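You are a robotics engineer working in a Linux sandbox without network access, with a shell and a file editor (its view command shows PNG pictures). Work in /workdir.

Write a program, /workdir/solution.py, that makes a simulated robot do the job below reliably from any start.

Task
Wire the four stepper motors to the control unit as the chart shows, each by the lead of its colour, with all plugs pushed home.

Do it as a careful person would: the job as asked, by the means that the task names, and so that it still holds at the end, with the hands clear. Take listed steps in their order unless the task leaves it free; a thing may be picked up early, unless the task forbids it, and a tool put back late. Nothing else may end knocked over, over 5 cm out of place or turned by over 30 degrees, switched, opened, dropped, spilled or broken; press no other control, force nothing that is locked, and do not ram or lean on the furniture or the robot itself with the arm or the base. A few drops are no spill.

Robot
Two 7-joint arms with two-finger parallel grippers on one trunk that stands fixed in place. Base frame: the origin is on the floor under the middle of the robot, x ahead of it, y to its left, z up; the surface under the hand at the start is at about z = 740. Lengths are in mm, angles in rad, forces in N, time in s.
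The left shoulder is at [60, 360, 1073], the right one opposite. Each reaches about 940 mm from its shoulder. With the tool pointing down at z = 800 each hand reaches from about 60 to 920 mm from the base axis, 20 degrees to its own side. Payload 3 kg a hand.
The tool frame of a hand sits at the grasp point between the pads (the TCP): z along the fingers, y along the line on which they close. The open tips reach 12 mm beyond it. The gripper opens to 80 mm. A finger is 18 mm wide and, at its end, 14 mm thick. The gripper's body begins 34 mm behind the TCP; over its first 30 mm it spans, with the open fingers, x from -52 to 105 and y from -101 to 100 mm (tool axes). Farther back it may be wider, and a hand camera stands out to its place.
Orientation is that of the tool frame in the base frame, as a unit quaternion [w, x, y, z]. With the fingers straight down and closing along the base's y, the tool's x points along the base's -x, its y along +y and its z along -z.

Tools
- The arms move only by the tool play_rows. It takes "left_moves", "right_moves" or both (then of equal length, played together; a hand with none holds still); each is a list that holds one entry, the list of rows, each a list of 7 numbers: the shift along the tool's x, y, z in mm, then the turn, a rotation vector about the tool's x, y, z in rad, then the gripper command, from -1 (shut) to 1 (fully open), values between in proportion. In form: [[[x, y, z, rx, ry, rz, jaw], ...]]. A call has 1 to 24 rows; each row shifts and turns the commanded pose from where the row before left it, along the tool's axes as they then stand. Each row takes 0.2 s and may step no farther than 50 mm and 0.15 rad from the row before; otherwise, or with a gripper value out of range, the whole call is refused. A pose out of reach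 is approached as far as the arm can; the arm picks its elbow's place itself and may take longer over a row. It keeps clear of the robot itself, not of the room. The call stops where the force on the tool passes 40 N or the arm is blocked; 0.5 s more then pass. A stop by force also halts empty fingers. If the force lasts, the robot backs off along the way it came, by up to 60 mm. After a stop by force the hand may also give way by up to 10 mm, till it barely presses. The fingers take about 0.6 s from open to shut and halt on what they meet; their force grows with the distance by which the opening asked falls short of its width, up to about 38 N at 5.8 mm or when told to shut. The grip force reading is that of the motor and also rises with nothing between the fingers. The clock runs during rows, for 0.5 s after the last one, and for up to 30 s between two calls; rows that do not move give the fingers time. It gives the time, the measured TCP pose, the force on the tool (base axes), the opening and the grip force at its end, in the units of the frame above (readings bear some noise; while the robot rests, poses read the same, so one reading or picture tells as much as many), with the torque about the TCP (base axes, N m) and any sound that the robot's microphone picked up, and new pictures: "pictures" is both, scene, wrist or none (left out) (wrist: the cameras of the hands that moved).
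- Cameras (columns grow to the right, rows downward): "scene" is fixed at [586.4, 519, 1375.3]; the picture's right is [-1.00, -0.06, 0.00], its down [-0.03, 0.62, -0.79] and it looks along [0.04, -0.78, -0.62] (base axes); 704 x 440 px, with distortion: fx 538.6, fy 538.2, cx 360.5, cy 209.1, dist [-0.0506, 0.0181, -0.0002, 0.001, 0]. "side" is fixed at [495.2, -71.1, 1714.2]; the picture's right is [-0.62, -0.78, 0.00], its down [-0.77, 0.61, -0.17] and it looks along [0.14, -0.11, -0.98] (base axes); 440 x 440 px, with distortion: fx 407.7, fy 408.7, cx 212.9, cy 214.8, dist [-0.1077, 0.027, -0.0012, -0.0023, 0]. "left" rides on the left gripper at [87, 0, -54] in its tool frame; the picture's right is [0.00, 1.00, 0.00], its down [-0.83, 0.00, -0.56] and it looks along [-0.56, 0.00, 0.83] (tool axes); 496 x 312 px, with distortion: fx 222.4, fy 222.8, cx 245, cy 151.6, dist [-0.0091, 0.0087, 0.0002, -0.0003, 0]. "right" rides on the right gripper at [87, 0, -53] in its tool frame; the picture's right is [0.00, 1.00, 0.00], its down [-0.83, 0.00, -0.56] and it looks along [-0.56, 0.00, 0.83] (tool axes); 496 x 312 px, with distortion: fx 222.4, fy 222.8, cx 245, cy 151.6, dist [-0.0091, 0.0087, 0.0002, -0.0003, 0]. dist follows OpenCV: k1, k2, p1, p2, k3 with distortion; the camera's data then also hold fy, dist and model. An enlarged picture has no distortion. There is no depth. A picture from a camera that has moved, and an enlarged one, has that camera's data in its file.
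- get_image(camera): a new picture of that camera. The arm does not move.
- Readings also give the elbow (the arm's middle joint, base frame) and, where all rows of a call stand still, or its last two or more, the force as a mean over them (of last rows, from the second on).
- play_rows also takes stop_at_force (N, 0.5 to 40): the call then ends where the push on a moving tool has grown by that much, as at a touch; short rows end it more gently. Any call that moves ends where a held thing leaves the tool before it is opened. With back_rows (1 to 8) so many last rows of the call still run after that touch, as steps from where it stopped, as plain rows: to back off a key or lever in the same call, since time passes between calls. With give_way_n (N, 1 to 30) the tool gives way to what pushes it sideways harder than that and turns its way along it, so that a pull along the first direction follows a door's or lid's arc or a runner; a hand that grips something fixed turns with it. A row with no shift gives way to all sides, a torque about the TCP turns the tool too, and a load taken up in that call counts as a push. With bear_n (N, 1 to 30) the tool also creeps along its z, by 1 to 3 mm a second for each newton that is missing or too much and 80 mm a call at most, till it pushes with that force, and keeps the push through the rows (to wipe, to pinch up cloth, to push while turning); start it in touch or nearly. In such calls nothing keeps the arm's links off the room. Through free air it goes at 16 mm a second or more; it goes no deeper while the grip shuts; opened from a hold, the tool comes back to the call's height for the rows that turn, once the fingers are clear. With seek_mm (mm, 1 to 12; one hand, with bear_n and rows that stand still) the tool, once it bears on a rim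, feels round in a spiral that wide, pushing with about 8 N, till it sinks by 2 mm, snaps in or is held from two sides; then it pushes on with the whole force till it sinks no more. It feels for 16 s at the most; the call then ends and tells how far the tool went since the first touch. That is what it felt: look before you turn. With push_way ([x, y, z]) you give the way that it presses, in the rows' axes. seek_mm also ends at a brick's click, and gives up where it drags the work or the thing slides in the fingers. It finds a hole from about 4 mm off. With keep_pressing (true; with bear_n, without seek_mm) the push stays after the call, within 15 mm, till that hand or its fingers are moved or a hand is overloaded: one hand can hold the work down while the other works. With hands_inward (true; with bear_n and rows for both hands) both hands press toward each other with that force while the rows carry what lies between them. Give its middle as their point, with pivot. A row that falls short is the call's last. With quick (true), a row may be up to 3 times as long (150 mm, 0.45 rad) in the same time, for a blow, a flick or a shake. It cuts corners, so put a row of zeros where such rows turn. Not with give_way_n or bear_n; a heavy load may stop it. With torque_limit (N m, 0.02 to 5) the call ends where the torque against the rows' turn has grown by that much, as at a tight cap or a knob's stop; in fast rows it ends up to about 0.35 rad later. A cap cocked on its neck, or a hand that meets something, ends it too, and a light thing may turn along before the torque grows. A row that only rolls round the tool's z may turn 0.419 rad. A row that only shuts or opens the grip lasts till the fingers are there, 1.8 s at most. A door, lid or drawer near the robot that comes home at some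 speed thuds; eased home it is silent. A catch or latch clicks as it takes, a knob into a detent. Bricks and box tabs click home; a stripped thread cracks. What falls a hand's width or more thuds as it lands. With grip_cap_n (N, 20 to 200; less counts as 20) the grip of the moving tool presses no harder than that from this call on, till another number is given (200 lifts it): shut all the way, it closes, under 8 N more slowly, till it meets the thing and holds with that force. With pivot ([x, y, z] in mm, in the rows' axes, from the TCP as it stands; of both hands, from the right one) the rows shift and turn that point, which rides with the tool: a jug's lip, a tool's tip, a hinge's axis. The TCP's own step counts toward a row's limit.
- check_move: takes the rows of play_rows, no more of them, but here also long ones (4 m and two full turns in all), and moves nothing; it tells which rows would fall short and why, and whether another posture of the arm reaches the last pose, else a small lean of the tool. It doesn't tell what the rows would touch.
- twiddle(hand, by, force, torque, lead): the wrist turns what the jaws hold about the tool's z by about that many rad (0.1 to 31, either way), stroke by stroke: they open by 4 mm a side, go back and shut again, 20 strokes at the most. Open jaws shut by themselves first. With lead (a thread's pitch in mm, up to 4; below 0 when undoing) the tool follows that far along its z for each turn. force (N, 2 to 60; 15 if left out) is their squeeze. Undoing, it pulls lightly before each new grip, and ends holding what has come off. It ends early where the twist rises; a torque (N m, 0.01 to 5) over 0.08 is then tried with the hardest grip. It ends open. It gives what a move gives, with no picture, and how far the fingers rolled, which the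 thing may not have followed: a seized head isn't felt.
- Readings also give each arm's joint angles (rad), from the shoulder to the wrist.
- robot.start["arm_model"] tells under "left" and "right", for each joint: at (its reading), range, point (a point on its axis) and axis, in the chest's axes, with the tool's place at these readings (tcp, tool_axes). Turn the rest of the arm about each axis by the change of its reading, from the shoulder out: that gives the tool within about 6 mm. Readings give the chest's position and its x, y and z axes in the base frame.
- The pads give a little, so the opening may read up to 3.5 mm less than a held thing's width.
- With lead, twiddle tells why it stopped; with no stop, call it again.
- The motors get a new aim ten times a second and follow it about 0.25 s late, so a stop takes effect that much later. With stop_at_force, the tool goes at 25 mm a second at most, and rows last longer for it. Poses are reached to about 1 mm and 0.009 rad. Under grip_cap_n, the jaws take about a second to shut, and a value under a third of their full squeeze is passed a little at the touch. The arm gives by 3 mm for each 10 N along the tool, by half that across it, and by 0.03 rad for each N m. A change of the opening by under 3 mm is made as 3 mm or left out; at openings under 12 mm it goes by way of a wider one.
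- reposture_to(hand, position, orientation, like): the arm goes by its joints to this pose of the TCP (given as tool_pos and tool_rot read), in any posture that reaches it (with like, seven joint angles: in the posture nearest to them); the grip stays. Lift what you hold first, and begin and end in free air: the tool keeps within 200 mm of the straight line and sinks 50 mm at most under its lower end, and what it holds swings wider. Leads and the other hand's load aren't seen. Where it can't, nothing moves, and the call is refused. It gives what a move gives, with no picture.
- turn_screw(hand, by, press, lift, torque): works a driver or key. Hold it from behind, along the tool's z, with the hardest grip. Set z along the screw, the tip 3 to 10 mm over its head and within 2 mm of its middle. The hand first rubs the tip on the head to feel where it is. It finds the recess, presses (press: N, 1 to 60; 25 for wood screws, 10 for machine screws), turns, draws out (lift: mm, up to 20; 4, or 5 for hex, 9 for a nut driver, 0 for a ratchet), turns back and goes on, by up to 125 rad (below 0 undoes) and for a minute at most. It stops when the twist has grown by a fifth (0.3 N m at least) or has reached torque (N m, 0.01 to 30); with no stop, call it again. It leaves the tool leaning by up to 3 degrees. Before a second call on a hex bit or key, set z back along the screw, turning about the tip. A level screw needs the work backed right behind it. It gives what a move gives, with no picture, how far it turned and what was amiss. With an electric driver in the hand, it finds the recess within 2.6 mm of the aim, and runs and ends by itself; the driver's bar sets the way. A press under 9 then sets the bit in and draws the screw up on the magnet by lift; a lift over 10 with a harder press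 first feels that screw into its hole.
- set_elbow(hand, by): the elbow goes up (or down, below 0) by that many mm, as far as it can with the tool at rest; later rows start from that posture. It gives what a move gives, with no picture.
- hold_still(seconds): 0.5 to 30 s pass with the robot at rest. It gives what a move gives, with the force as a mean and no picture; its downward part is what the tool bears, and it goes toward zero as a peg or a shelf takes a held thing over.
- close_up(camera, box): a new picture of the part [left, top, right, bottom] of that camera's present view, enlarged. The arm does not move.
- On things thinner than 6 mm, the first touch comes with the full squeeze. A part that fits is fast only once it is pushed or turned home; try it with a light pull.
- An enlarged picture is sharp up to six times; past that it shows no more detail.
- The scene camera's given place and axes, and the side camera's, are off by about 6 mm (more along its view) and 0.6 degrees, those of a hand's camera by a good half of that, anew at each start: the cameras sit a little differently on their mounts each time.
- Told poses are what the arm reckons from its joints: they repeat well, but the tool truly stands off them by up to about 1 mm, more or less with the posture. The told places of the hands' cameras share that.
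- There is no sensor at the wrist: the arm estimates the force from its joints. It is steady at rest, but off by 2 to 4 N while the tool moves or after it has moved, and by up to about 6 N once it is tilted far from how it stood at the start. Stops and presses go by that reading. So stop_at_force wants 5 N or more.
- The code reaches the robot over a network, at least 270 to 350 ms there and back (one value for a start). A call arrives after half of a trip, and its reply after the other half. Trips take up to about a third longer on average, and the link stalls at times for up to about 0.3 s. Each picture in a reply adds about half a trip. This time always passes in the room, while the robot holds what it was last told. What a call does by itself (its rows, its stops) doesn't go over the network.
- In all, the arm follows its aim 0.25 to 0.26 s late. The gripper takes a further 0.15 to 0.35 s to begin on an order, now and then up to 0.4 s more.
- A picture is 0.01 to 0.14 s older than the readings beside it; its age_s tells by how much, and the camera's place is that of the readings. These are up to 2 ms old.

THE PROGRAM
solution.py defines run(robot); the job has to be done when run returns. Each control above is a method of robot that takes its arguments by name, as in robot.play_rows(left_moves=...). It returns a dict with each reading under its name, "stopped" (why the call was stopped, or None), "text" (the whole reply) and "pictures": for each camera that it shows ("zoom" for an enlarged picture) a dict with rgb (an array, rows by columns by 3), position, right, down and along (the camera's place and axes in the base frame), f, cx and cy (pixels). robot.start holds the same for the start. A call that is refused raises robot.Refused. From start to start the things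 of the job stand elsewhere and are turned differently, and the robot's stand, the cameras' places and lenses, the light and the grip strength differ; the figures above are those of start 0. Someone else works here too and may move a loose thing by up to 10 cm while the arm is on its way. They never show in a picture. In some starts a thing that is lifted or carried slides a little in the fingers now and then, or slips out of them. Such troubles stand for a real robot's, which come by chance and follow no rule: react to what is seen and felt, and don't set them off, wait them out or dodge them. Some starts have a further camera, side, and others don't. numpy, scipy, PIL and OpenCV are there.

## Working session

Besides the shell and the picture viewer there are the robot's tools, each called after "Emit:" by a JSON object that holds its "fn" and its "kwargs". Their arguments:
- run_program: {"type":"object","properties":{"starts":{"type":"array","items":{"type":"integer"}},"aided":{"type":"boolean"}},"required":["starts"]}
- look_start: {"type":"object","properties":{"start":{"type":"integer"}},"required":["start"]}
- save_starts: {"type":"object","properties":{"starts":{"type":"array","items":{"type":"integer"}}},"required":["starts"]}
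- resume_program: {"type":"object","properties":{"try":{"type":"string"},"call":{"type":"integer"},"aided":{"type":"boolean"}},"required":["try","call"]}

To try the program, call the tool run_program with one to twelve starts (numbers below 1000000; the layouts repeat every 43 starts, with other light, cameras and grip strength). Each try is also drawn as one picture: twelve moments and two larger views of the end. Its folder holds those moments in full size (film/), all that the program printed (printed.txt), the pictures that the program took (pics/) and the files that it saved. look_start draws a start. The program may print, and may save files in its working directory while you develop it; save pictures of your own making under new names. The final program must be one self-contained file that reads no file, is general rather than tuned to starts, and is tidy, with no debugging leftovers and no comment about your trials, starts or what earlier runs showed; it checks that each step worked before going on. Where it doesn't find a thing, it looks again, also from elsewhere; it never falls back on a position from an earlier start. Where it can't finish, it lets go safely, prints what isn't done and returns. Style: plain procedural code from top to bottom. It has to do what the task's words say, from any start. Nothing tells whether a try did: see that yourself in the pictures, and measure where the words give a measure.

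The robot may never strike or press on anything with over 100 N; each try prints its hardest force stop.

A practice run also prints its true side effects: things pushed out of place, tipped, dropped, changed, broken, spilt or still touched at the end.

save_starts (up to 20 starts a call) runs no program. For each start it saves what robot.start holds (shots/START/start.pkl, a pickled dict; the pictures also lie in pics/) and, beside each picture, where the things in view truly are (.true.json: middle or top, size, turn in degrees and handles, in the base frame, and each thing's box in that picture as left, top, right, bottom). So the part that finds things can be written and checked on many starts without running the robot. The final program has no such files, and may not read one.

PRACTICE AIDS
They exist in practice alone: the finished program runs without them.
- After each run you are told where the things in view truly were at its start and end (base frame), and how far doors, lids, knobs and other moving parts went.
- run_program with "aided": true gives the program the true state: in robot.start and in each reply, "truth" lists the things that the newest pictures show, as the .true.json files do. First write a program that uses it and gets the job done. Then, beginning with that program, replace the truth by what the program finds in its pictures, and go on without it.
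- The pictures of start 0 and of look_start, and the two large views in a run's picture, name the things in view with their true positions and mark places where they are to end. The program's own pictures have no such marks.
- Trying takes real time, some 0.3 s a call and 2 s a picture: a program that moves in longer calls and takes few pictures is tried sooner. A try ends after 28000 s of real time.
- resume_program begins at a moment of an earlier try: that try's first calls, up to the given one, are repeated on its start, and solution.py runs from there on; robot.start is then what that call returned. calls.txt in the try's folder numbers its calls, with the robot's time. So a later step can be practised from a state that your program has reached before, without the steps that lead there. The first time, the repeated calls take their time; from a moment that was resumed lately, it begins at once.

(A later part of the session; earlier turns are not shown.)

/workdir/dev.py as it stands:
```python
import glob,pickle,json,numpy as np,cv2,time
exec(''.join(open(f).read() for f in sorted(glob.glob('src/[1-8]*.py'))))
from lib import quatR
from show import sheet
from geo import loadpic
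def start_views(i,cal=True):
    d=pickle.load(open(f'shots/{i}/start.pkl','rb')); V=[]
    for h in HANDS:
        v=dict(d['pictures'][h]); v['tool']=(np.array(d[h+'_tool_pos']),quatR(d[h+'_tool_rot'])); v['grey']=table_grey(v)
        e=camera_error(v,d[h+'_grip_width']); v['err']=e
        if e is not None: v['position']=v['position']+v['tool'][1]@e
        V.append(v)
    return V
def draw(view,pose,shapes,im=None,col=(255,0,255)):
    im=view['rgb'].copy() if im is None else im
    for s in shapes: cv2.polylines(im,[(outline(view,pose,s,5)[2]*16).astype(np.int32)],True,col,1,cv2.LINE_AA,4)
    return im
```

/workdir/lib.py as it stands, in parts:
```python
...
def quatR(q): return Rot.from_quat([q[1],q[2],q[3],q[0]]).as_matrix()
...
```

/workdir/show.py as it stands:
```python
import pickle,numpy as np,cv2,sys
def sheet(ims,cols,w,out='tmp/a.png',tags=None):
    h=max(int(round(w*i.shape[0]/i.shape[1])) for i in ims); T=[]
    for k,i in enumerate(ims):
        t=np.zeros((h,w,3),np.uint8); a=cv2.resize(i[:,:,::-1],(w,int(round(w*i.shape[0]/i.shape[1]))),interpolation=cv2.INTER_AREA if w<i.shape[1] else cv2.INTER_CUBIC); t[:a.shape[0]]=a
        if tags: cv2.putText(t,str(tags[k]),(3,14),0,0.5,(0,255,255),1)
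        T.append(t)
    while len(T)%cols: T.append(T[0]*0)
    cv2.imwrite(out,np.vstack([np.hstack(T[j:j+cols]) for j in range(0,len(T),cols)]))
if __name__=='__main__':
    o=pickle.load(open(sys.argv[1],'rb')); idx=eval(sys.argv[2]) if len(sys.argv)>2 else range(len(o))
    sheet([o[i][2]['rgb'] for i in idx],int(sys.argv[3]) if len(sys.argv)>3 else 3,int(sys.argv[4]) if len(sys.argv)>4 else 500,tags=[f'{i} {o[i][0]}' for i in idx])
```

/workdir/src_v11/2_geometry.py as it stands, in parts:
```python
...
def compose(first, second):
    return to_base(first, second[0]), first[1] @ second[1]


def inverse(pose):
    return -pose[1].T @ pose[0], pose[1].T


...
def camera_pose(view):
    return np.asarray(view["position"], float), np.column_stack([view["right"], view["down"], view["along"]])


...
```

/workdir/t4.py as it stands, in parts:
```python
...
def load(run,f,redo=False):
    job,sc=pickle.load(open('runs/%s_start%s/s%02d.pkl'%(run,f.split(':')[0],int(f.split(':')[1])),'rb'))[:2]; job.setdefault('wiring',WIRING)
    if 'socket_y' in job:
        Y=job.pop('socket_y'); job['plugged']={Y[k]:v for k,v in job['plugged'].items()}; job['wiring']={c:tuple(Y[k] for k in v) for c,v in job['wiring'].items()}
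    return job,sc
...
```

Emit:
{"fn": "run_program", "kwargs": {"starts": [612,613,614,615,616,617,618,619,620,621,622,623]}}

```text
start 612: the program ran to its end; ended at 830 s after 439 calls; force stops 0; side effects: none; picture: runs/056_start612/film.png
truly, at the start (base frame, mm): red lead middle [599.0, 52.0, 742.0]; red plug middle [610.0, -65.0, 746.0], turned -163.0 degrees; red plug middle [654.0, -52.0, 746.0], turned -163.0 degrees; green lead middle [747.0, -281.0, 742.0]; green plug middle [710.0, -168.0, 746.0], turned 7.0 degrees; green plug middle [756.0, -163.0, 746.0], turned 7.0 degrees; blue lead middle [722.0, 57.0, 742.0]; blue plug middle [704.0, -59.0, 746.0], turned -178.0 degrees; blue plug middle [750.0, -57.0, 746.0], turned -178.0 degrees; yellow lead middle [643.0, -308.0, 742.0]; yellow plug middle [599.0, -199.0, 746.0], turned 11.0 degrees; yellow plug middle [645.0, -190.0, 746.0], turned 10.0 degrees; levelling nut middle [641.0, 248.0, 747.0], turned 0.0 degrees; levelling nut middle [641.0, 323.0, 747.0], turned 0.0 degrees; levelling nut middle [713.0, 260.0, 747.0], turned 0.0 degrees; levelling nut middle [713.0, 335.0, 747.0], turned 0.0 degrees
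truly, at the end (base frame, mm): red lead middle [659.0, 33.0, 759.0]; red plug middle [772.0, -14.0, 780.0], turned -89.0 degrees; red plug middle [772.0, 70.0, 780.0], turned -91.0 degrees; green lead middle [674.0, -179.0, 766.0]; green plug middle [772.0, -58.0, 780.0], turned -89.0 degrees; green plug middle [772.0, -300.0, 780.0], turned -90.0 degrees; blue lead middle [674.0, 19.0, 765.0]; blue plug middle [772.0, -102.0, 780.0], turned -91.0 degrees; blue plug middle [772.0, 140.0, 780.0], turned -89.0 degrees; yellow lead middle [659.0, -195.0, 760.0]; yellow plug middle [772.0, -146.0, 780.0], turned -90.0 degrees; yellow plug middle [772.0, -230.0, 780.0], turned -89.0 degrees; levelling nut middle [641.0, 323.0, 747.0], turned 0.0 degrees; levelling nut middle [641.0, 248.0, 747.0], turned 0.0 degrees; levelling nut middle [713.0, 335.0, 747.0], turned 0.0 degrees; levelling nut middle [713.0, 260.0, 747.0], turned 0.0 degrees
All four motors are wired, with all plugs pushed home.

start 613: the program ran to its end; ended at 869 s after 458 calls; force stops 0; side effects: none; picture: runs/056_start613/film.png
truly, at the start (base frame, mm): red lead middle [636.0, 119.0, 742.0]; red plug middle [615.0, 8.0, 746.0], turned 176.0 degrees; red plug middle [660.0, 5.0, 746.0], turned 176.0 degrees; green lead middle [728.0, -270.0, 742.0]; green plug middle [702.0, -155.0, 746.0], turned 2.0 degrees; green plug middle [748.0, -154.0, 746.0], turned 2.0 degrees; blue lead middle [731.0, 37.0, 742.0]; blue plug middle [700.0, -77.0, 746.0], turned 176.0 degrees; blue plug middle [746.0, -80.0, 746.0], turned 176.0 degrees; yellow lead middle [601.0, -258.0, 742.0]; yellow plug middle [615.0, -141.0, 746.0], turned -18.0 degrees; yellow plug middle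 [658.0, -155.0, 746.0], turned -18.0 degrees; levelling nut middle [641.0, 198.0, 747.0], turned 0.0 degrees; levelling nut middle [641.0, 273.0, 747.0], turned 0.0 degrees; levelling nut middle [713.0, 210.0, 747.0], turned 0.0 degrees; levelling nut middle [713.0, 285.0, 747.0], turned 0.0 degrees
truly, at the end (base frame, mm): red lead middle [661.0, -21.0, 758.0]; red plug middle [772.0, -64.0, 780.0], turned -90.0 degrees; red plug middle [772.0, 20.0, 780.0], turned -91.0 degrees; green lead middle [675.0, -228.0, 761.0]; green plug middle [772.0, -108.0, 780.0], turned -90.0 degrees; green plug middle [772.0, -350.0, 780.0], turned -90.0 degrees; blue lead middle [674.0, -31.0, 764.0]; blue plug middle [772.0, -152.0, 780.0], turned -90.0 degrees; blue plug middle [772.0, 90.0, 780.0], turned -89.0 degrees; yellow lead middle [659.0, -246.0, 759.0]; yellow plug middle [772.0, -197.0, 780.0], turned -88.0 degrees; yellow plug middle [772.0, -281.0, 780.0], turned -88.0 degrees; levelling nut middle [641.0, 273.0, 747.0], turned 0.0 degrees; levelling nut middle [713.0, 285.0, 747.0], turned 0.0 degrees; levelling nut middle [641.0, 198.0, 747.0], turned -1.0 degrees; heated bed middle [755.0, 450.0, 759.0], turned -90.0 degrees
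All four motors are wired, with all plugs pushed home.

start 614: the program ran to its end; ended at 867 s after 458 calls; force stops 0; side effects: none; picture: runs/056_start614/film.png
truly, at the start (base frame, mm): red lead middle [634.0, 235.0, 742.0]; red plug middle [608.0, 120.0, 746.0], turned 178.0 degrees; red plug middle [654.0, 118.0, 746.0], turned 178.0 degrees; green lead middle [683.0, -195.0, 742.0]; green plug middle [696.0, -77.0, 746.0], turned -17.0 degrees; green plug middle [740.0, -91.0, 746.0], turned -17.0 degrees; blue lead middle [753.0, 145.0, 742.0]; blue plug middle [705.0, 45.0, 746.0], turned 153.0 degrees; blue plug middle [746.0, 24.0, 746.0], turned 153.0 degrees; yellow lead middle [565.0, -200.0, 742.0]; yellow plug middle [588.0, -84.0, 746.0], turned -22.0 degrees; yellow plug middle [630.0, -102.0, 746.0], turned -22.0 degrees; levelling nut middle [641.0, 298.0, 747.0], turned 0.0 degrees; levelling nut middle [641.0, 373.0, 747.0], turned 0.0 degrees; levelling nut middle [713.0, 310.0, 747.0], turned 0.0 degrees; levelling nut middle [713.0, 385.0, 747.0], turned 0.0 degrees
truly, at the end (base frame, mm): red lead middle [660.0, 85.0, 759.0]; red plug middle [772.0, 36.0, 780.0], turned -90.0 degrees; red plug middle [772.0, 120.0, 780.0], turned -90.0 degrees; green lead middle [674.0, -128.0, 764.0]; green plug middle [772.0, -8.0, 780.0], turned -89.0 degrees; green plug middle [772.0, -250.0, 780.0], turned -91.0 degrees; blue lead middle [675.0, 64.0, 762.0]; blue plug middle [772.0, -52.0, 780.0], turned -91.0 degrees; blue plug middle [772.0, 190.0, 780.0], turned -90.0 degrees; yellow lead middle [659.0, -144.0, 759.0]; yellow plug middle [772.0, -96.0, 780.0], turned -90.0 degrees; yellow plug middle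 [772.0, -180.0, 780.0], turned -89.0 degrees; levelling nut middle [641.0, 373.0, 747.0], turned 0.0 degrees; levelling nut middle [641.0, 297.0, 747.0], turned 0.0 degrees; levelling nut middle [713.0, 385.0, 747.0], turned 0.0 degrees; levelling nut middle [713.0, 310.0, 747.0], turned 0.0 degrees
All four motors are wired, with all plugs pushed home.

start 615: the program ran to its end; ended at 811 s after 414 calls; force stops 0; side effects: none; picture: runs/056_start615/film.png
truly, at the start (base frame, mm): red lead middle [629.0, 124.0, 742.0]; red plug middle [618.0, 7.0, 746.0], turned -174.0 degrees; red plug middle [663.0, 12.0, 746.0], turned -174.0 degrees; green lead middle [703.0, -177.0, 743.0]; green plug middle [707.0, -61.0, 746.0], turned -14.0 degrees; green plug middle [753.0, -69.0, 746.0], turned -12.0 degrees; blue lead middle [712.0, 139.0, 742.0]; blue plug middle [709.0, 21.0, 746.0], turned -170.0 degrees; blue plug middle [754.0, 29.0, 746.0], turned -170.0 degrees; yellow lead middle [649.0, -233.0, 743.0]; yellow plug middle [599.0, -121.0, 746.0], turned 17.0 degrees; yellow plug middle [639.0, -124.0, 746.0], turned 22.0 degrees; levelling nut middle [641.0, 298.0, 747.0], turned 0.0 degrees; levelling nut middle [713.0, 310.0, 747.0], turned 0.0 degrees; levelling nut middle [641.0, 373.0, 747.0], turned 0.0 degrees; levelling nut middle [713.0, 385.0, 747.0], turned 0.0 degrees
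truly, at the end (base frame, mm): red lead middle [659.0, 83.0, 759.0]; red plug middle [772.0, 36.0, 780.0], turned -90.0 degrees; red plug middle [772.0, 120.0, 780.0], turned -90.0 degrees; green lead middle [677.0, -138.0, 760.0]; green plug middle [772.0, -8.0, 780.0], turned -89.0 degrees; green plug middle [772.0, -250.0, 780.0], turned -91.0 degrees; blue lead middle [674.0, 69.0, 763.0]; blue plug middle [772.0, -52.0, 780.0], turned -90.0 degrees; blue plug middle [772.0, 190.0, 780.0], turned -90.0 degrees; yellow lead middle [659.0, -140.0, 760.0]; yellow plug middle [772.0, -96.0, 780.0], turned -90.0 degrees; yellow plug middle [772.0, -180.0, 780.0], turned -90.0 degrees; levelling nut middle [641.0, 373.0, 747.0], turned 0.0 degrees; levelling nut middle [641.0, 298.0, 747.0], turned 0.0 degrees; levelling nut middle [713.0, 385.0, 747.0], turned 0.0 degrees; levelling nut middle [713.0, 310.0, 747.0], turned 0.0 degrees
All four motors are wired, with all plugs pushed home.

start 616: the program ran to its end; ended at 942 s after 496 calls; force stops 0; side effects: none; picture: runs/056_start616/film.png
truly, at the start (base frame, mm): red lead middle [670.0, 254.0, 742.0]; red plug middle [671.0, 136.0, 746.0], turned -168.0 degrees; red plug middle [716.0, 145.0, 746.0], turned -168.0 degrees; green lead middle [721.0, -238.0, 742.0]; green plug middle [717.0, -137.0, 746.0], turned -19.0 degrees; green plug middle [743.0, -112.0, 746.0], turned 0.0 degrees; blue lead middle [729.0, 140.0, 744.0]; blue plug middle [677.0, 36.0, 746.0], turned 164.0 degrees; blue plug middle [721.0, 24.0, 746.0], turned 164.0 degrees; yellow lead middle [671.0, -205.0, 744.0]; yellow plug middle [603.0, -107.0, 746.0], turned 24.0 degrees; yellow plug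 middle [646.0, -92.0, 746.0], turned 26.0 degrees; levelling nut middle [641.0, 298.0, 747.0], turned 0.0 degrees; levelling nut middle [641.0, 373.0, 747.0], turned 0.0 degrees; levelling nut middle [713.0, 310.0, 747.0], turned 0.0 degrees
truly, at the end (base frame, mm): red lead middle [660.0, 85.0, 759.0]; red plug middle [772.0, 36.0, 780.0], turned -89.0 degrees; red plug middle [772.0, 120.0, 780.0], turned -90.0 degrees; green lead middle [674.0, -128.0, 765.0]; green plug middle [772.0, -8.0, 780.0], turned -89.0 degrees; green plug middle [772.0, -250.0, 780.0], turned -91.0 degrees; blue lead middle [674.0, 70.0, 761.0]; blue plug middle [772.0, -52.0, 780.0], turned -91.0 degrees; blue plug middle [772.0, 190.0, 780.0], turned -89.0 degrees; yellow lead middle [659.0, -143.0, 759.0]; yellow plug middle [772.0, -96.0, 780.0], turned -90.0 degrees; yellow plug middle [772.0, -180.0, 780.0], turned -90.0 degrees; levelling nut middle [641.0, 373.0, 747.0], turned 0.0 degrees; levelling nut middle [643.0, 297.0, 747.0], turned 0.0 degrees; levelling nut middle [713.0, 385.0, 747.0], turned 0.0 degrees; levelling nut middle [713.0, 310.0, 747.0], turned 0.0 degrees
All four motors are wired, with all plugs pushed home.

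start 617: the program ran to its end; ended at 903 s after 483 calls; force stops 0; side effects: none; picture: runs/056_start617/film.png
truly, at the start (base frame, mm): red lead middle [609.0, 191.0, 742.0]; red plug middle [587.0, 76.0, 746.0], turned -179.0 degrees; red plug middle [633.0, 76.0, 746.0], turned -179.0 degrees; green lead middle [744.0, -201.0, 742.0]; green plug middle [710.0, -87.0, 746.0], turned 7.0 degrees; green plug middle [756.0, -85.0, 746.0], turned 4.0 degrees; blue lead middle [740.0, 105.0, 742.0]; blue plug middle [708.0, -8.0, 746.0], turned 175.0 degrees; blue plug middle [753.0, -12.0, 746.0], turned 175.0 degrees; yellow lead middle [671.0, -191.0, 742.0]; yellow plug middle [612.0, -89.0, 746.0], turned 20.0 degrees; yellow plug middle [655.0, -73.0, 746.0], turned 19.0 degrees; levelling nut middle [641.0, 298.0, 747.0], turned 0.0 degrees; levelling nut middle [641.0, 373.0, 747.0], turned 0.0 degrees; levelling nut middle [713.0, 310.0, 747.0], turned 0.0 degrees; levelling nut middle [713.0, 385.0, 747.0], turned 0.0 degrees
truly, at the end (base frame, mm): red lead middle [660.0, 86.0, 759.0]; red plug middle [772.0, 36.0, 780.0], turned -90.0 degrees; red plug middle [772.0, 120.0, 780.0], turned -90.0 degrees; green lead middle [674.0, -128.0, 765.0]; green plug middle [772.0, -8.0, 780.0], turned -90.0 degrees; green plug middle [772.0, -250.0, 780.0], turned -90.0 degrees; blue lead middle [675.0, 68.0, 760.0]; blue plug middle [772.0, -52.0, 780.0], turned -90.0 degrees; blue plug middle [772.0, 190.0, 780.0], turned -90.0 degrees; yellow lead middle [659.0, -143.0, 760.0]; yellow plug middle [772.0, -96.0, 780.0], turned -90.0 degrees; yellow plug middle [772.0, -180.0, 780.0], turned -90.0 degrees; levelling nut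 middle [641.0, 373.0, 747.0], turned 0.0 degrees; levelling nut middle [641.0, 298.0, 747.0], turned 0.0 degrees; levelling nut middle [713.0, 385.0, 747.0], turned 0.0 degrees; levelling nut middle [713.0, 310.0, 747.0], turned 0.0 degrees
All four motors are wired, with all plugs pushed home.

start 618: the program ran to its end; ended at 709 s after 368 calls; force stops 0; side effects: none; picture: runs/056_start618/film.png
truly, at the start (base frame, mm): red lead middle [571.0, 170.0, 742.0]; red plug middle [604.0, 57.0, 746.0], turned -153.0 degrees; red plug middle [645.0, 78.0, 746.0], turned -153.0 degrees; green lead middle [721.0, -251.0, 742.0]; green plug middle [704.0, -134.0, 746.0], turned -2.0 degrees; green plug middle [750.0, -136.0, 746.0], turned -3.0 degrees; blue lead middle [682.0, 49.0, 742.0]; blue plug middle [645.0, -66.0, 746.0], turned -178.0 degrees; blue plug middle [691.0, -65.0, 746.0], turned -178.0 degrees; yellow lead middle [610.0, -320.0, 742.0]; yellow plug middle [611.0, -202.0, 746.0], turned -12.0 degrees; yellow plug middle [656.0, -211.0, 746.0], turned -12.0 degrees; levelling nut middle [641.0, 248.0, 747.0], turned 0.0 degrees; levelling nut middle [713.0, 260.0, 747.0], turned 0.0 degrees; levelling nut middle [641.0, 323.0, 747.0], turned 0.0 degrees; levelling nut middle [713.0, 335.0, 747.0], turned 0.0 degrees
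truly, at the end (base frame, mm): red lead middle [660.0, 35.0, 759.0]; red plug middle [772.0, -14.0, 780.0], turned -90.0 degrees; red plug middle [772.0, 70.0, 780.0], turned -90.0 degrees; green lead middle [673.0, -179.0, 766.0]; green plug middle [772.0, -58.0, 780.0], turned -88.0 degrees; green plug middle [772.0, -300.0, 780.0], turned -91.0 degrees; blue lead middle [675.0, 22.0, 762.0]; blue plug middle [772.0, -102.0, 780.0], turned -90.0 degrees; blue plug middle [772.0, 140.0, 780.0], turned -90.0 degrees; yellow lead middle [659.0, -194.0, 760.0]; yellow plug middle [772.0, -146.0, 780.0], turned -90.0 degrees; yellow plug middle [772.0, -230.0, 780.0], turned -89.0 degrees; levelling nut middle [641.0, 323.0, 747.0], turned 0.0 degrees; levelling nut middle [641.0, 248.0, 747.0], turned 0.0 degrees; levelling nut middle [713.0, 335.0, 747.0], turned 0.0 degrees; levelling nut middle [713.0, 260.0, 747.0], turned 0.0 degrees
All four motors are wired, with all plugs pushed home.

start 619: the program ran to its end; ended at 695 s after 368 calls; force stops 0; side effects: none; picture: runs/056_start619/film.png
truly, at the start (base frame, mm): red lead middle [589.0, 140.0, 742.0]; red plug middle [616.0, 25.0, 746.0], turned -156.0 degrees; red plug middle [658.0, 44.0, 746.0], turned -156.0 degrees; green lead middle [739.0, -296.0, 742.0]; green plug middle [706.0, -183.0, 746.0], turned 5.0 degrees; green plug middle [751.0, -178.0, 746.0], turned 5.0 degrees; blue lead middle [670.0, 93.0, 742.0]; blue plug middle [696.0, -25.0, 746.0], turned -146.0 degrees; blue plug middle [734.0, 0.0, 746.0], turned -146.0 degrees; yellow lead middle [667.0, -223.0, 742.0]; yellow plug middle [652.0, -109.0, 746.0], turned 2.0 degrees; yellow plug middle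 [698.0, -107.0, 746.0], turned 2.0 degrees; levelling nut middle [641.0, 248.0, 747.0], turned 0.0 degrees; levelling nut middle [713.0, 260.0, 747.0], turned 0.0 degrees; levelling nut middle [641.0, 323.0, 747.0], turned 0.0 degrees; levelling nut middle [713.0, 335.0, 747.0], turned 0.0 degrees
truly, at the end (base frame, mm): red lead middle [660.0, 37.0, 759.0]; red plug middle [772.0, -14.0, 780.0], turned -89.0 degrees; red plug middle [772.0, 70.0, 780.0], turned -91.0 degrees; green lead middle [673.0, -178.0, 765.0]; green plug middle [772.0, -58.0, 780.0], turned -89.0 degrees; green plug middle [772.0, -300.0, 779.0], turned -91.0 degrees; blue lead middle [676.0, 25.0, 761.0]; blue plug middle [772.0, -102.0, 780.0], turned -91.0 degrees; blue plug middle [772.0, 140.0, 780.0], turned -90.0 degrees; yellow lead middle [659.0, -186.0, 760.0]; yellow plug middle [772.0, -146.0, 780.0], turned -90.0 degrees; yellow plug middle [772.0, -230.0, 780.0], turned -89.0 degrees; levelling nut middle [641.0, 323.0, 747.0], turned 0.0 degrees; levelling nut middle [641.0, 248.0, 747.0], turned 0.0 degrees; levelling nut middle [713.0, 335.0, 747.0], turned 0.0 degrees; levelling nut middle [713.0, 260.0, 747.0], turned 0.0 degrees
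All four motors are wired, with all plugs pushed home.

start 620: the program ran to its end; ended at 1267 s after 650 calls; force stops 0; side effects: none; picture: runs/056_start620/film.png
truly, at the start (base frame, mm): red lead middle [666.0, 147.0, 742.0]; red plug middle [609.0, 44.0, 746.0], turned 162.0 degrees; red plug middle [653.0, 30.0, 746.0], turned 162.0 degrees; green lead middle [720.0, -247.0, 743.0]; green plug middle [686.0, -134.0, 746.0], turned 5.0 degrees; green plug middle [732.0, -129.0, 747.0], turned 6.0 degrees; blue lead middle [765.0, 182.0, 763.0]; blue plug middle [703.0, 92.0, 747.0], turned 154.0 degrees; blue plug middle [744.0, 72.0, 746.0], turned 154.0 degrees; yellow lead middle [734.0, -150.0, 742.0]; yellow plug middle [702.0, -36.0, 746.0], turned 4.0 degrees; yellow plug middle [748.0, -33.0, 746.0], turned 4.0 degrees; levelling nut middle [641.0, 298.0, 747.0], turned 0.0 degrees; levelling nut middle [641.0, 373.0, 747.0], turned 0.0 degrees; levelling nut middle [713.0, 310.0, 747.0], turned 0.0 degrees; levelling nut middle [713.0, 385.0, 747.0], turned 0.0 degrees
truly, at the end (base frame, mm): red lead middle [659.0, 83.0, 763.0]; red plug middle [772.0, 36.0, 780.0], turned -90.0 degrees; red plug middle [772.0, 120.0, 780.0], turned -90.0 degrees; green lead middle [675.0, -129.0, 760.0]; green plug middle [772.0, -8.0, 780.0], turned -89.0 degrees; green plug middle [772.0, -250.0, 780.0], turned -91.0 degrees; blue lead middle [674.0, 69.0, 768.0]; blue plug middle [772.0, -52.0, 780.0], turned -91.0 degrees; blue plug middle [772.0, 190.0, 780.0], turned -90.0 degrees; yellow lead middle [659.0, -134.0, 760.0]; yellow plug middle [772.0, -96.0, 780.0], turned -90.0 degrees; yellow plug middle [772.0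, -180.0, 780.0], turned -89.0 degrees; levelling nut middle [641.0, 373.0, 747.0], turned 0.0 degrees; levelling nut middle [641.0, 298.0, 747.0], turned 0.0 degrees; levelling nut middle [713.0, 385.0, 747.0], turned 0.0 degrees; levelling nut middle [713.0, 310.0, 747.0], turned 0.0 degrees
All four motors are wired, with all plugs pushed home.

start 621: the program ran to its end; ended at 674 s after 369 calls; force stops 0; side effects: none; picture: runs/056_start621/film.png
truly, at the start (base frame, mm): red lead middle [615.0, 116.0, 742.0]; red plug middle [614.0, -1.0, 746.0], turned -169.0 degrees; red plug middle [659.0, 7.0, 746.0], turned -169.0 degrees; green lead middle [749.0, -256.0, 742.0]; green plug middle [697.0, -152.0, 746.0], turned 19.0 degrees; green plug middle [740.0, -137.0, 746.0], turned 19.0 degrees; blue lead middle [728.0, 178.0, 742.0]; blue plug middle [675.0, 73.0, 746.0], turned 165.0 degrees; blue plug middle [719.0, 61.0, 746.0], turned 165.0 degrees; yellow lead middle [546.0, -225.0, 741.0]; yellow plug middle [585.0, -114.0, 746.0], turned -31.0 degrees; yellow plug middle [624.0, -138.0, 746.0], turned -31.0 degrees; levelling nut middle [641.0, 298.0, 747.0], turned 0.0 degrees; levelling nut middle [713.0, 310.0, 747.0], turned 0.0 degrees; levelling nut middle [641.0, 373.0, 747.0], turned 0.0 degrees; levelling nut middle [713.0, 385.0, 747.0], turned 0.0 degrees
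truly, at the end (base frame, mm): red lead middle [659.0, 83.0, 759.0]; red plug middle [772.0, 36.0, 780.0], turned -90.0 degrees; red plug middle [772.0, 120.0, 780.0], turned -90.0 degrees; green lead middle [673.0, -127.0, 767.0]; green plug middle [772.0, -8.0, 780.0], turned -88.0 degrees; green plug middle [772.0, -249.0, 780.0], turned -91.0 degrees; blue lead middle [674.0, 68.0, 765.0]; blue plug middle [772.0, -52.0, 780.0], turned -90.0 degrees; blue plug middle [772.0, 190.0, 780.0], turned -89.0 degrees; yellow lead middle [660.0, -147.0, 761.0]; yellow plug middle [772.0, -96.0, 780.0], turned -90.0 degrees; yellow plug middle [772.0, -180.0, 780.0], turned -89.0 degrees; levelling nut middle [641.0, 373.0, 747.0], turned 0.0 degrees; levelling nut middle [641.0, 298.0, 747.0], turned 0.0 degrees; levelling nut middle [713.0, 385.0, 747.0], turned 0.0 degrees; levelling nut middle [713.0, 310.0, 747.0], turned 0.0 degrees
All four motors are wired, with all plugs pushed home.

start 622: the program ran to its end; ended at 899 s after 487 calls; force stops 0; side effects: none; picture: runs/056_start622/film.png
truly, at the start (base frame, mm): red lead middle [603.0, 127.0, 742.0]; red plug middle [607.0, 9.0, 746.0], turned -166.0 degrees; red plug middle [652.0, 20.0, 746.0], turned -166.0 degrees; green lead middle [729.0, -176.0, 742.0]; green plug middle [705.0, -61.0, 746.0], turned 1.0 degrees; green plug middle [751.0, -60.0, 746.0], turned 1.0 degrees; blue lead middle [732.0, 127.0, 742.0]; blue plug middle [697.0, 15.0, 746.0], turned 174.0 degrees; blue plug middle [743.0, 10.0, 746.0], turned 174.0 degrees; yellow lead middle [628.0, -210.0, 742.0]; yellow plug middle [615.0, -93.0, 746.0], turned -5.0 degrees; yellow plug middle [661.0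, -97.0, 746.0], turned -5.0 degrees; levelling nut middle [641.0, 298.0, 747.0], turned 0.0 degrees; levelling nut middle [713.0, 310.0, 747.0], turned 0.0 degrees; levelling nut middle [641.0, 373.0, 747.0], turned 0.0 degrees; levelling nut middle [713.0, 385.0, 747.0], turned 0.0 degrees
truly, at the end (base frame, mm): red lead middle [659.0, 85.0, 759.0]; red plug middle [772.0, 36.0, 780.0], turned -90.0 degrees; red plug middle [772.0, 120.0, 780.0], turned -90.0 degrees; green lead middle [674.0, -132.0, 765.0]; green plug middle [772.0, -8.0, 780.0], turned -89.0 degrees; green plug middle [772.0, -250.0, 780.0], turned -91.0 degrees; blue lead middle [674.0, 69.0, 764.0]; blue plug middle [772.0, -51.0, 780.0], turned -92.0 degrees; blue plug middle [772.0, 190.0, 780.0], turned -89.0 degrees; yellow lead middle [659.0, -144.0, 759.0]; yellow plug middle [772.0, -96.0, 780.0], turned -91.0 degrees; yellow plug middle [772.0, -180.0, 780.0], turned -89.0 degrees; levelling nut middle [641.0, 373.0, 747.0], turned 0.0 degrees; levelling nut middle [641.0, 298.0, 747.0], turned 0.0 degrees; levelling nut middle [713.0, 385.0, 747.0], turned 0.0 degrees; levelling nut middle [713.0, 310.0, 747.0], turned 0.0 degrees
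All four motors are wired, with all plugs pushed home.

start 623: the program ran to its end; ended at 732 s after 395 calls; force stops 0; side effects: none; picture: runs/056_start623/film.png
truly, at the start (base frame, mm): red lead middle [602.0, 169.0, 742.0]; red plug middle [611.0, 51.0, 746.0], turned -164.0 degrees; red plug middle [655.0, 64.0, 746.0], turned -164.0 degrees; green lead middle [712.0, -236.0, 742.0]; green plug middle [704.0, -118.0, 746.0], turned -7.0 degrees; green plug middle [750.0, -124.0, 746.0], turned -7.0 degrees; blue lead middle [727.0, 114.0, 742.0]; blue plug middle [692.0, 1.0, 746.0], turned 174.0 degrees; blue plug middle [737.0, -4.0, 746.0], turned 174.0 degrees; yellow lead middle [615.0, -189.0, 742.0]; yellow plug middle [611.0, -71.0, 746.0], turned -9.0 degrees; yellow plug middle [656.0, -78.0, 746.0], turned -9.0 degrees; levelling nut middle [641.0, 298.0, 747.0], turned 0.0 degrees; levelling nut middle [641.0, 373.0, 747.0], turned 0.0 degrees; levelling nut middle [713.0, 310.0, 747.0], turned 0.0 degrees; levelling nut middle [713.0, 385.0, 747.0], turned 0.0 degrees
truly, at the end (base frame, mm): red lead middle [659.0, 84.0, 759.0]; red plug middle [772.0, 36.0, 780.0], turned -90.0 degrees; red plug middle [772.0, 120.0, 780.0], turned -91.0 degrees; green lead middle [674.0, -128.0, 765.0]; green plug middle [772.0, -8.0, 780.0], turned -89.0 degrees; green plug middle [772.0, -250.0, 780.0], turned -90.0 degrees; blue lead middle [674.0, 69.0, 764.0]; blue plug middle [772.0, -52.0, 780.0], turned -90.0 degrees; blue plug middle [772.0, 190.0, 780.0], turned -90.0 degrees; yellow lead middle [659.0, -144.0, 759.0]; yellow plug middle [772.0, -96.0, 780.0], turned -90.0 degrees; yellow plug middle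 [772.0, -180.0, 780.0], turned -90.0 degrees; levelling nut middle [641.0, 373.0, 747.0], turned 0.0 degrees; levelling nut middle [641.0, 298.0, 747.0], turned 0.0 degrees; levelling nut middle [713.0, 385.0, 747.0], turned 0.0 degrees; levelling nut middle [713.0, 310.0, 747.0], turned 0.0 degrees
All four motors are wired, with all plugs pushed home.
```

```bash
cd /workdir; ls runs/056_start620/film | head -20; cat runs/056_*/printed.txt | sort | uniq -c; python3 - <<'EOF'
import glob,cv2
from show import sheet
ims=[];tags=[]
for r in sorted(glob.glob('runs/056_*')):
    im=cv2.imread(r+'/film.png'); tags.append(r[-3:]); print(im.shape,end=' ')
    f=sorted(glob.glob(r+'/film/*'))
    ims.append(cv2.imread(f[-1])[...,::-1].copy())
sheet(ims,3,560,tags=tags)
EOF
```

```text
00_0s.png
01_44s.png
02_80s.png
03_129s.png
04_192s.png
05_280s.png
06_444s.png
07_625s.png
08_817s.png
09_958s.png
10_1121s.png
11_1267s.png
     12 All four motors are wired, with all plugs pushed home.
(1000, 1280, 3) (1000, 1280, 3) (1000, 1280, 3) (1000, 1280, 3) (1000, 1280, 3) (1000, 1280, 3) (1000, 1280, 3) (1000, 1280, 3) (1000, 1280, 3) (1000, 1280, 3) (1000, 1280, 3) (1000, 1280, 3) 
```

View /workdir/tmp/a.png

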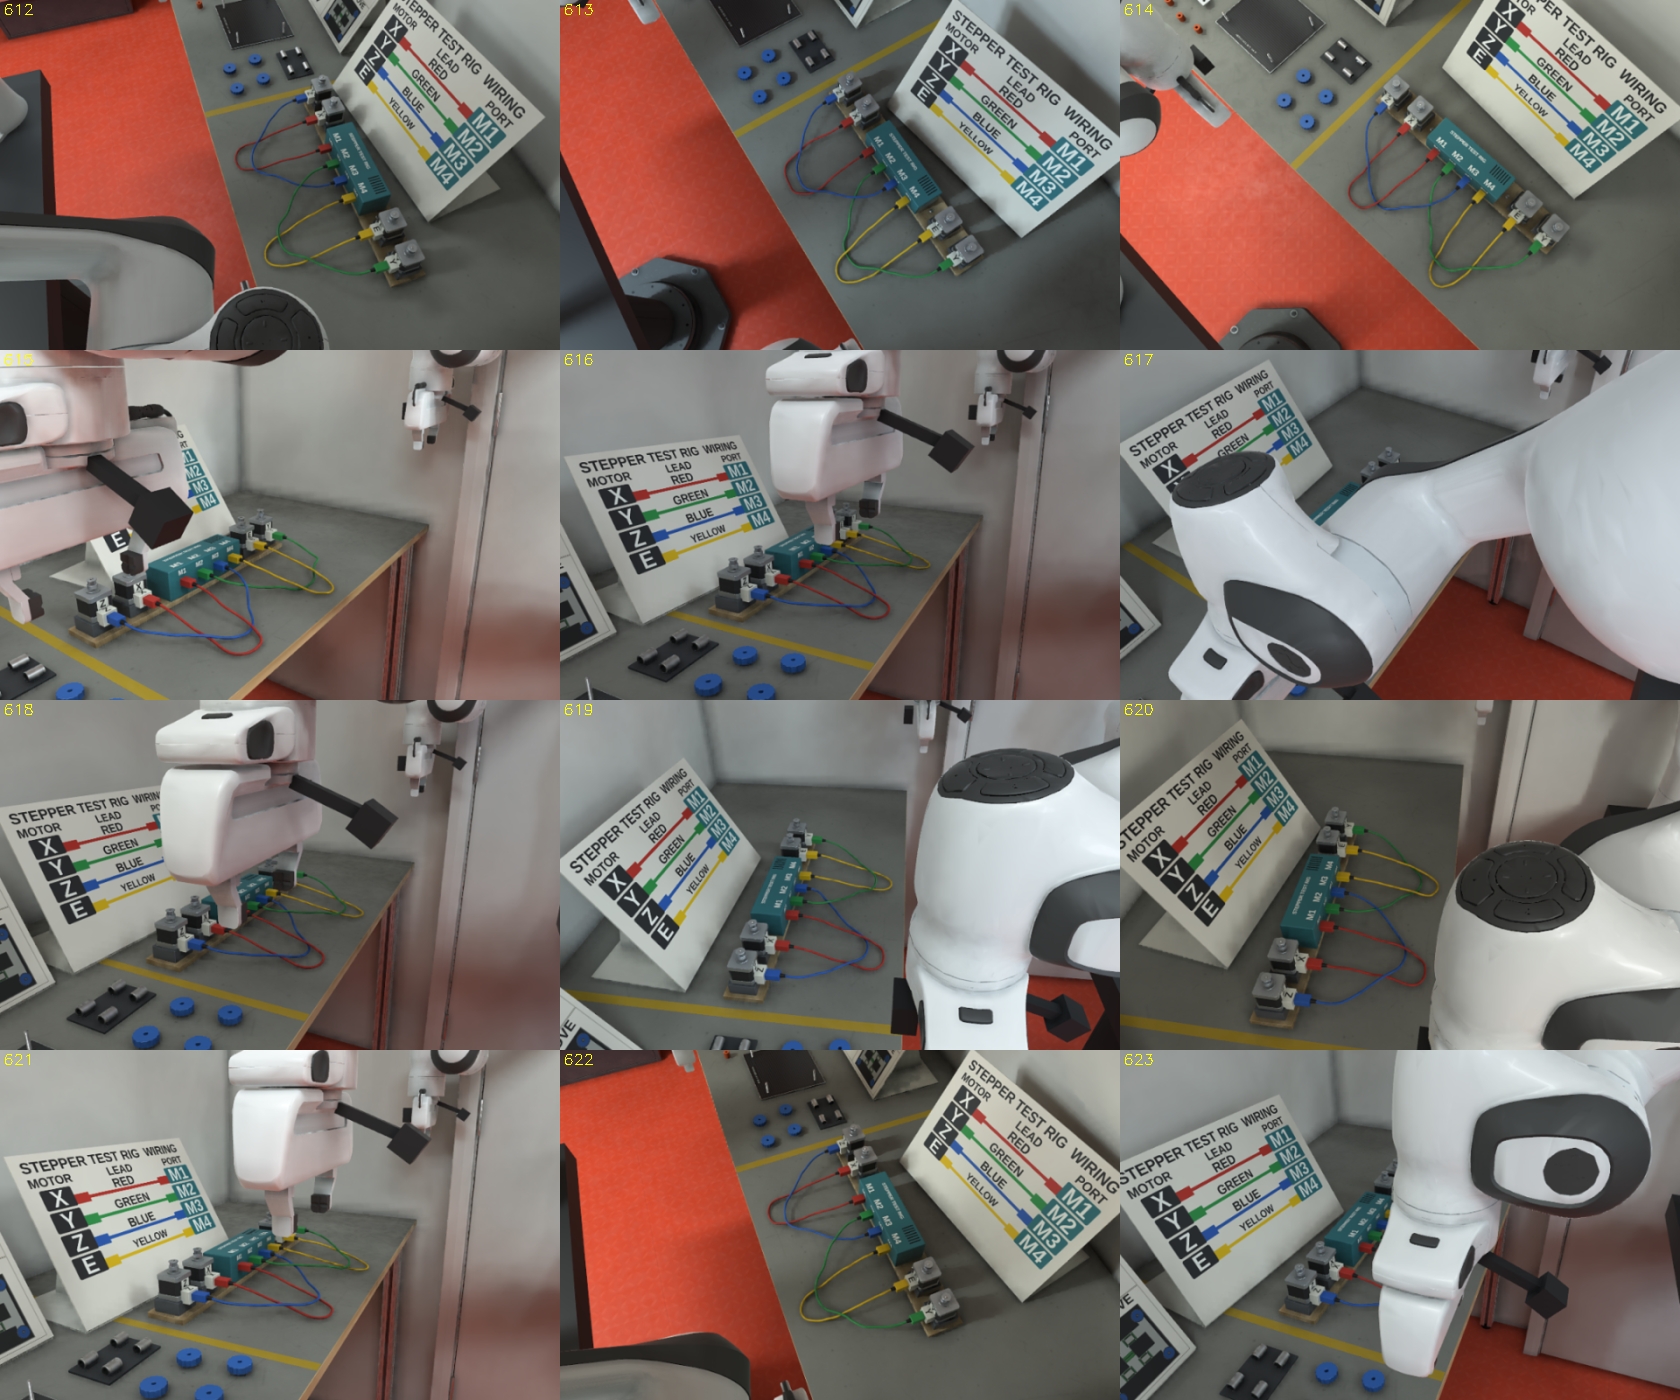

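View /workdir/runs/056_start620/film.png

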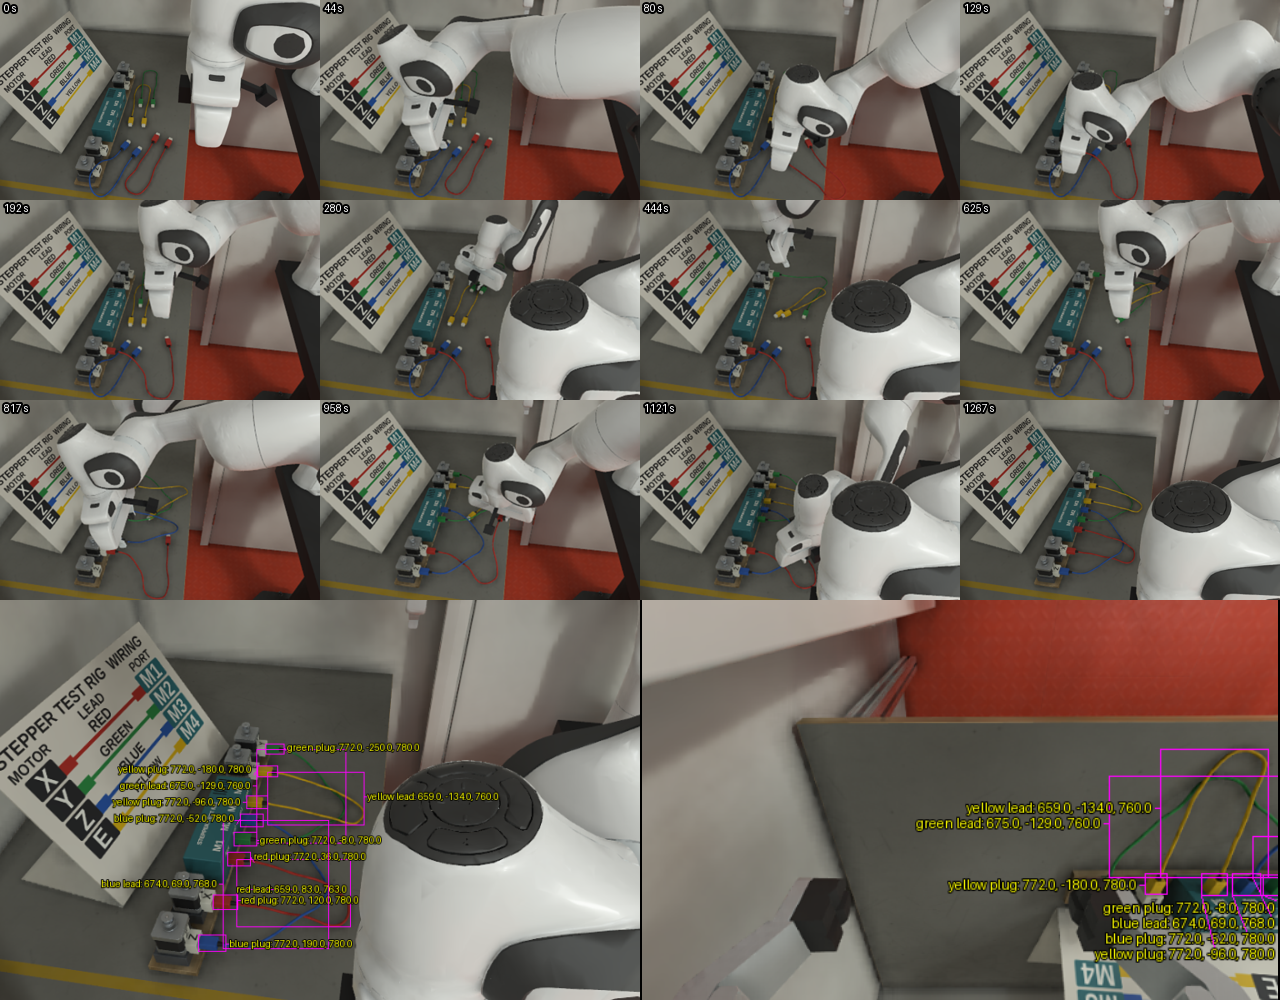

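```bash
cd /workdir && cat > tslip.py <<'EOF'
# steps of a tidy run, told from its pictures: which ones began with a plug but did not end at a socket
import sys,os
from dev import *
d=pickle.load(open('shots/0/start.pkl','rb'))
mount=compose(inverse((np.array(d['left_tool_pos']),quatR(d['left_tool_rot']))),camera_pose(d['pictures']['left']))
ims=[];tags=[]
for r in sorted(glob.glob('runs/%s_*'%sys.argv[1])):
    P=[p for p in sorted(glob.glob(r+'/pics/*.json'),key=lambda p:int(os.path.basename(p).split('_')[0])) if '/000' not in p]
    steps=[];cur=[]
    for p in P:
        if p.endswith('zoom.json'):
            c={k:(np.array(v) if isinstance(v,list) else v) for k,v in json.load(open(p)).items()}
            cur.append((p,compose(camera_pose(c),inverse(mount))[0]))
        elif cur: steps.append(cur);cur=[]
    if cur: steps.append(cur)
    out=[]
    for st in steps:
        if st[0][1][2]>950: continue
        low=[k for k,(p,t) in enumerate(st) if t[2]<800 and t[0]>730]
        if low and len(st)>=low[-1]+3 and st[low[-1]+1][1][0]>745: out.append('P%s'%('' if len(low)==1 else len(low))); continue
        out.append('x%d'%len(st))
        if len(st)!=2:
            for p,t in st[:4]: ims.append(cv2.imread(p[:-5]+'.png')[...,::-1].copy()); tags.append(r[-3:]+' '+os.path.basename(p)[:3]+' z%d'%t[2])
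    print(r[-3:],*out)
if ims: sheet(ims[:30],5,320,tags=tags[:30])
print(len(ims))
EOF
OMP_NUM_THREADS=1 python3 tslip.py 056; echo; OMP_NUM_THREADS=1 python3 tslip.py 055 | head -3;  OMP_NUM_THREADS=1 python3 tslip.py 056 >/dev/null
```

```text
612 P P x2 x2 P x2 P2 P P x2 x2 P P
613 P P x1 x2 P x2 P x2 P P x2 x2 P P
614 x2 P P P P x1 x2 P x2 P P x2 P x2
615 P P x2 P P P x2 P P x2 x2 P
616 x2 P P x2 x2 x2 P x2 P P P5 x2 P P x2
617 P P x2 P x2 P x5 x2 P x2 P P x2 P
618 P P P P P x2 P P x2 P
619 P P P P P P x2 x2 P P
620 x4 P x1 x2 P x2 x2 x2 x2 x2 x2 P P P P x2 x4 x2 P x2 P
621 P P P P P P x2 x2 P P
622 P P x2 P x2 x2 P P x2 x2 P x2 x2 P P
623 P P x3 P P P P x2 x2 P P
18

601 P P P P P x2 P P x2 P
703 P P x2 P x2 P P2 x2 P P x2 P2
708 P P x2 P x2 x2 P P x2 P x2 x2 P P
```

View /workdir/tmp/a.png

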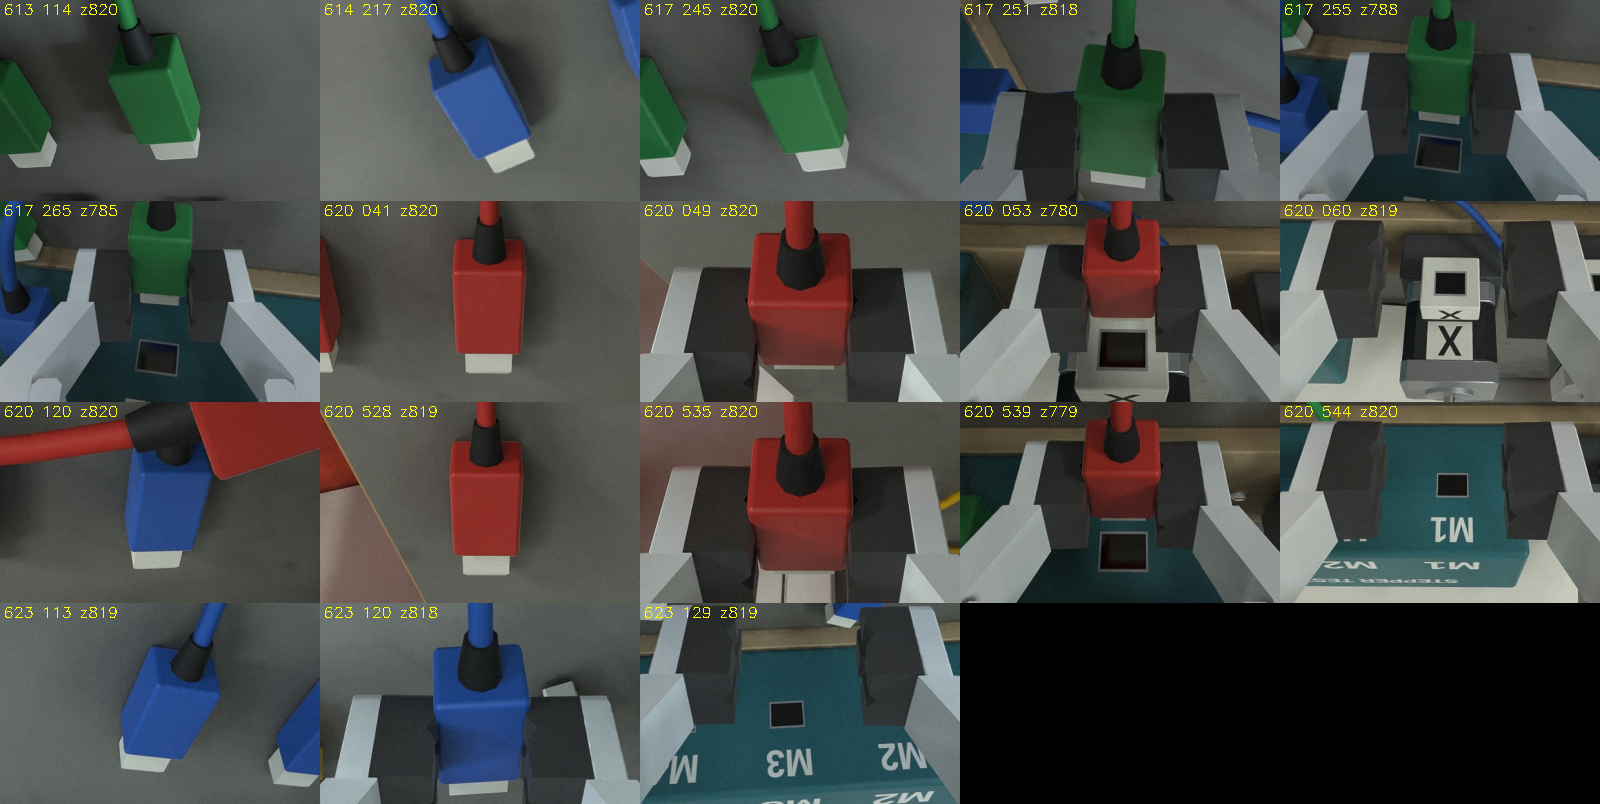

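```bash
cd /workdir; md5sum solution.py; grep -n "#" solution.py | grep -v "^[0-9]*:# -----" | head; sed -n '/^def fit_socket/,/^def camera_error/p;/^def name_in/,/^def label_likeness/p' solution.py
```

```text
b60aa4de61baa11248c2493d65d1b228  solution.py
def fit_socket(view, guess, white_face):
    """A socket's pose from its rim, also where it is deeper or higher than guessed, and the share that fits."""
    fits = []
    for ahead, up in itertools.product((0, 4, -4), (0, 3, -3)):
        pose, (share,) = fit_pose((to_base(guess, [ahead, 0, up]), guess[1]), (1, 3, 3, .2, .2, .2),
                                  lambda at, reach: rim_edges(view, at, reach, white_face), (3.5, 2, 1, .5), .5)
        fits.append((pose, share))
        if share > .9:
            break
    return max(fits, key=lambda fit: fit[1])


def camera_error(view, width):
def name_in(window):
    """The part of a picture that holds light letters on a dark field, or None."""
    middle = cv2.threshold(window, 0, 1, cv2.THRESH_OTSU)[0]
    height, width = window.shape
    glyphs = np.array([(x, y, x + w, y + h) for level in np.linspace(middle, window.max(), 8)[:4]
                       for x, y, w, h in blobs(window > level)
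                       if h > 15 and x * y > 0 and x + w < width and y + h < height])
    if not len(glyphs):
        return None
    (x, y), (right, bottom) = glyphs.min(axis=0)[:2], glyphs.max(axis=0)[2:]
    return window[y - 1:bottom + 1, x - 1:right + 1]


def chart_row(chart, colour):
    """Pictures of the names beside this colour's two plug symbols, the motor's and the port's, or None."""
    symbols = blobs(cv2.morphologyEx(np.uint8(colour_masks(chart)[colour]), cv2.MORPH_OPEN, np.ones((9, 15))))
    pairs = [(first, second) for first, second in itertools.permutations(symbols, 2)
             if 140 < second[0] - first[0] < 230 and abs(second[1] - first[1]) < 20]
    if len(pairs) != 1:
        return None
    names = []
    for (left, top, width, height), side in zip(pairs[0], (0, 1)):
        start, stop = (left + width - 5, left + width + 89) if side else (max(left - 70, 0), left + 4)
        level = top + height // 2
        names.append(name_in(chart["rgb"][max(level - 33, 0):level + 24, start:stop, 0]))
    return None if any(name is None for name in names) else names


def label_likeness(job, view, socket, name):
```

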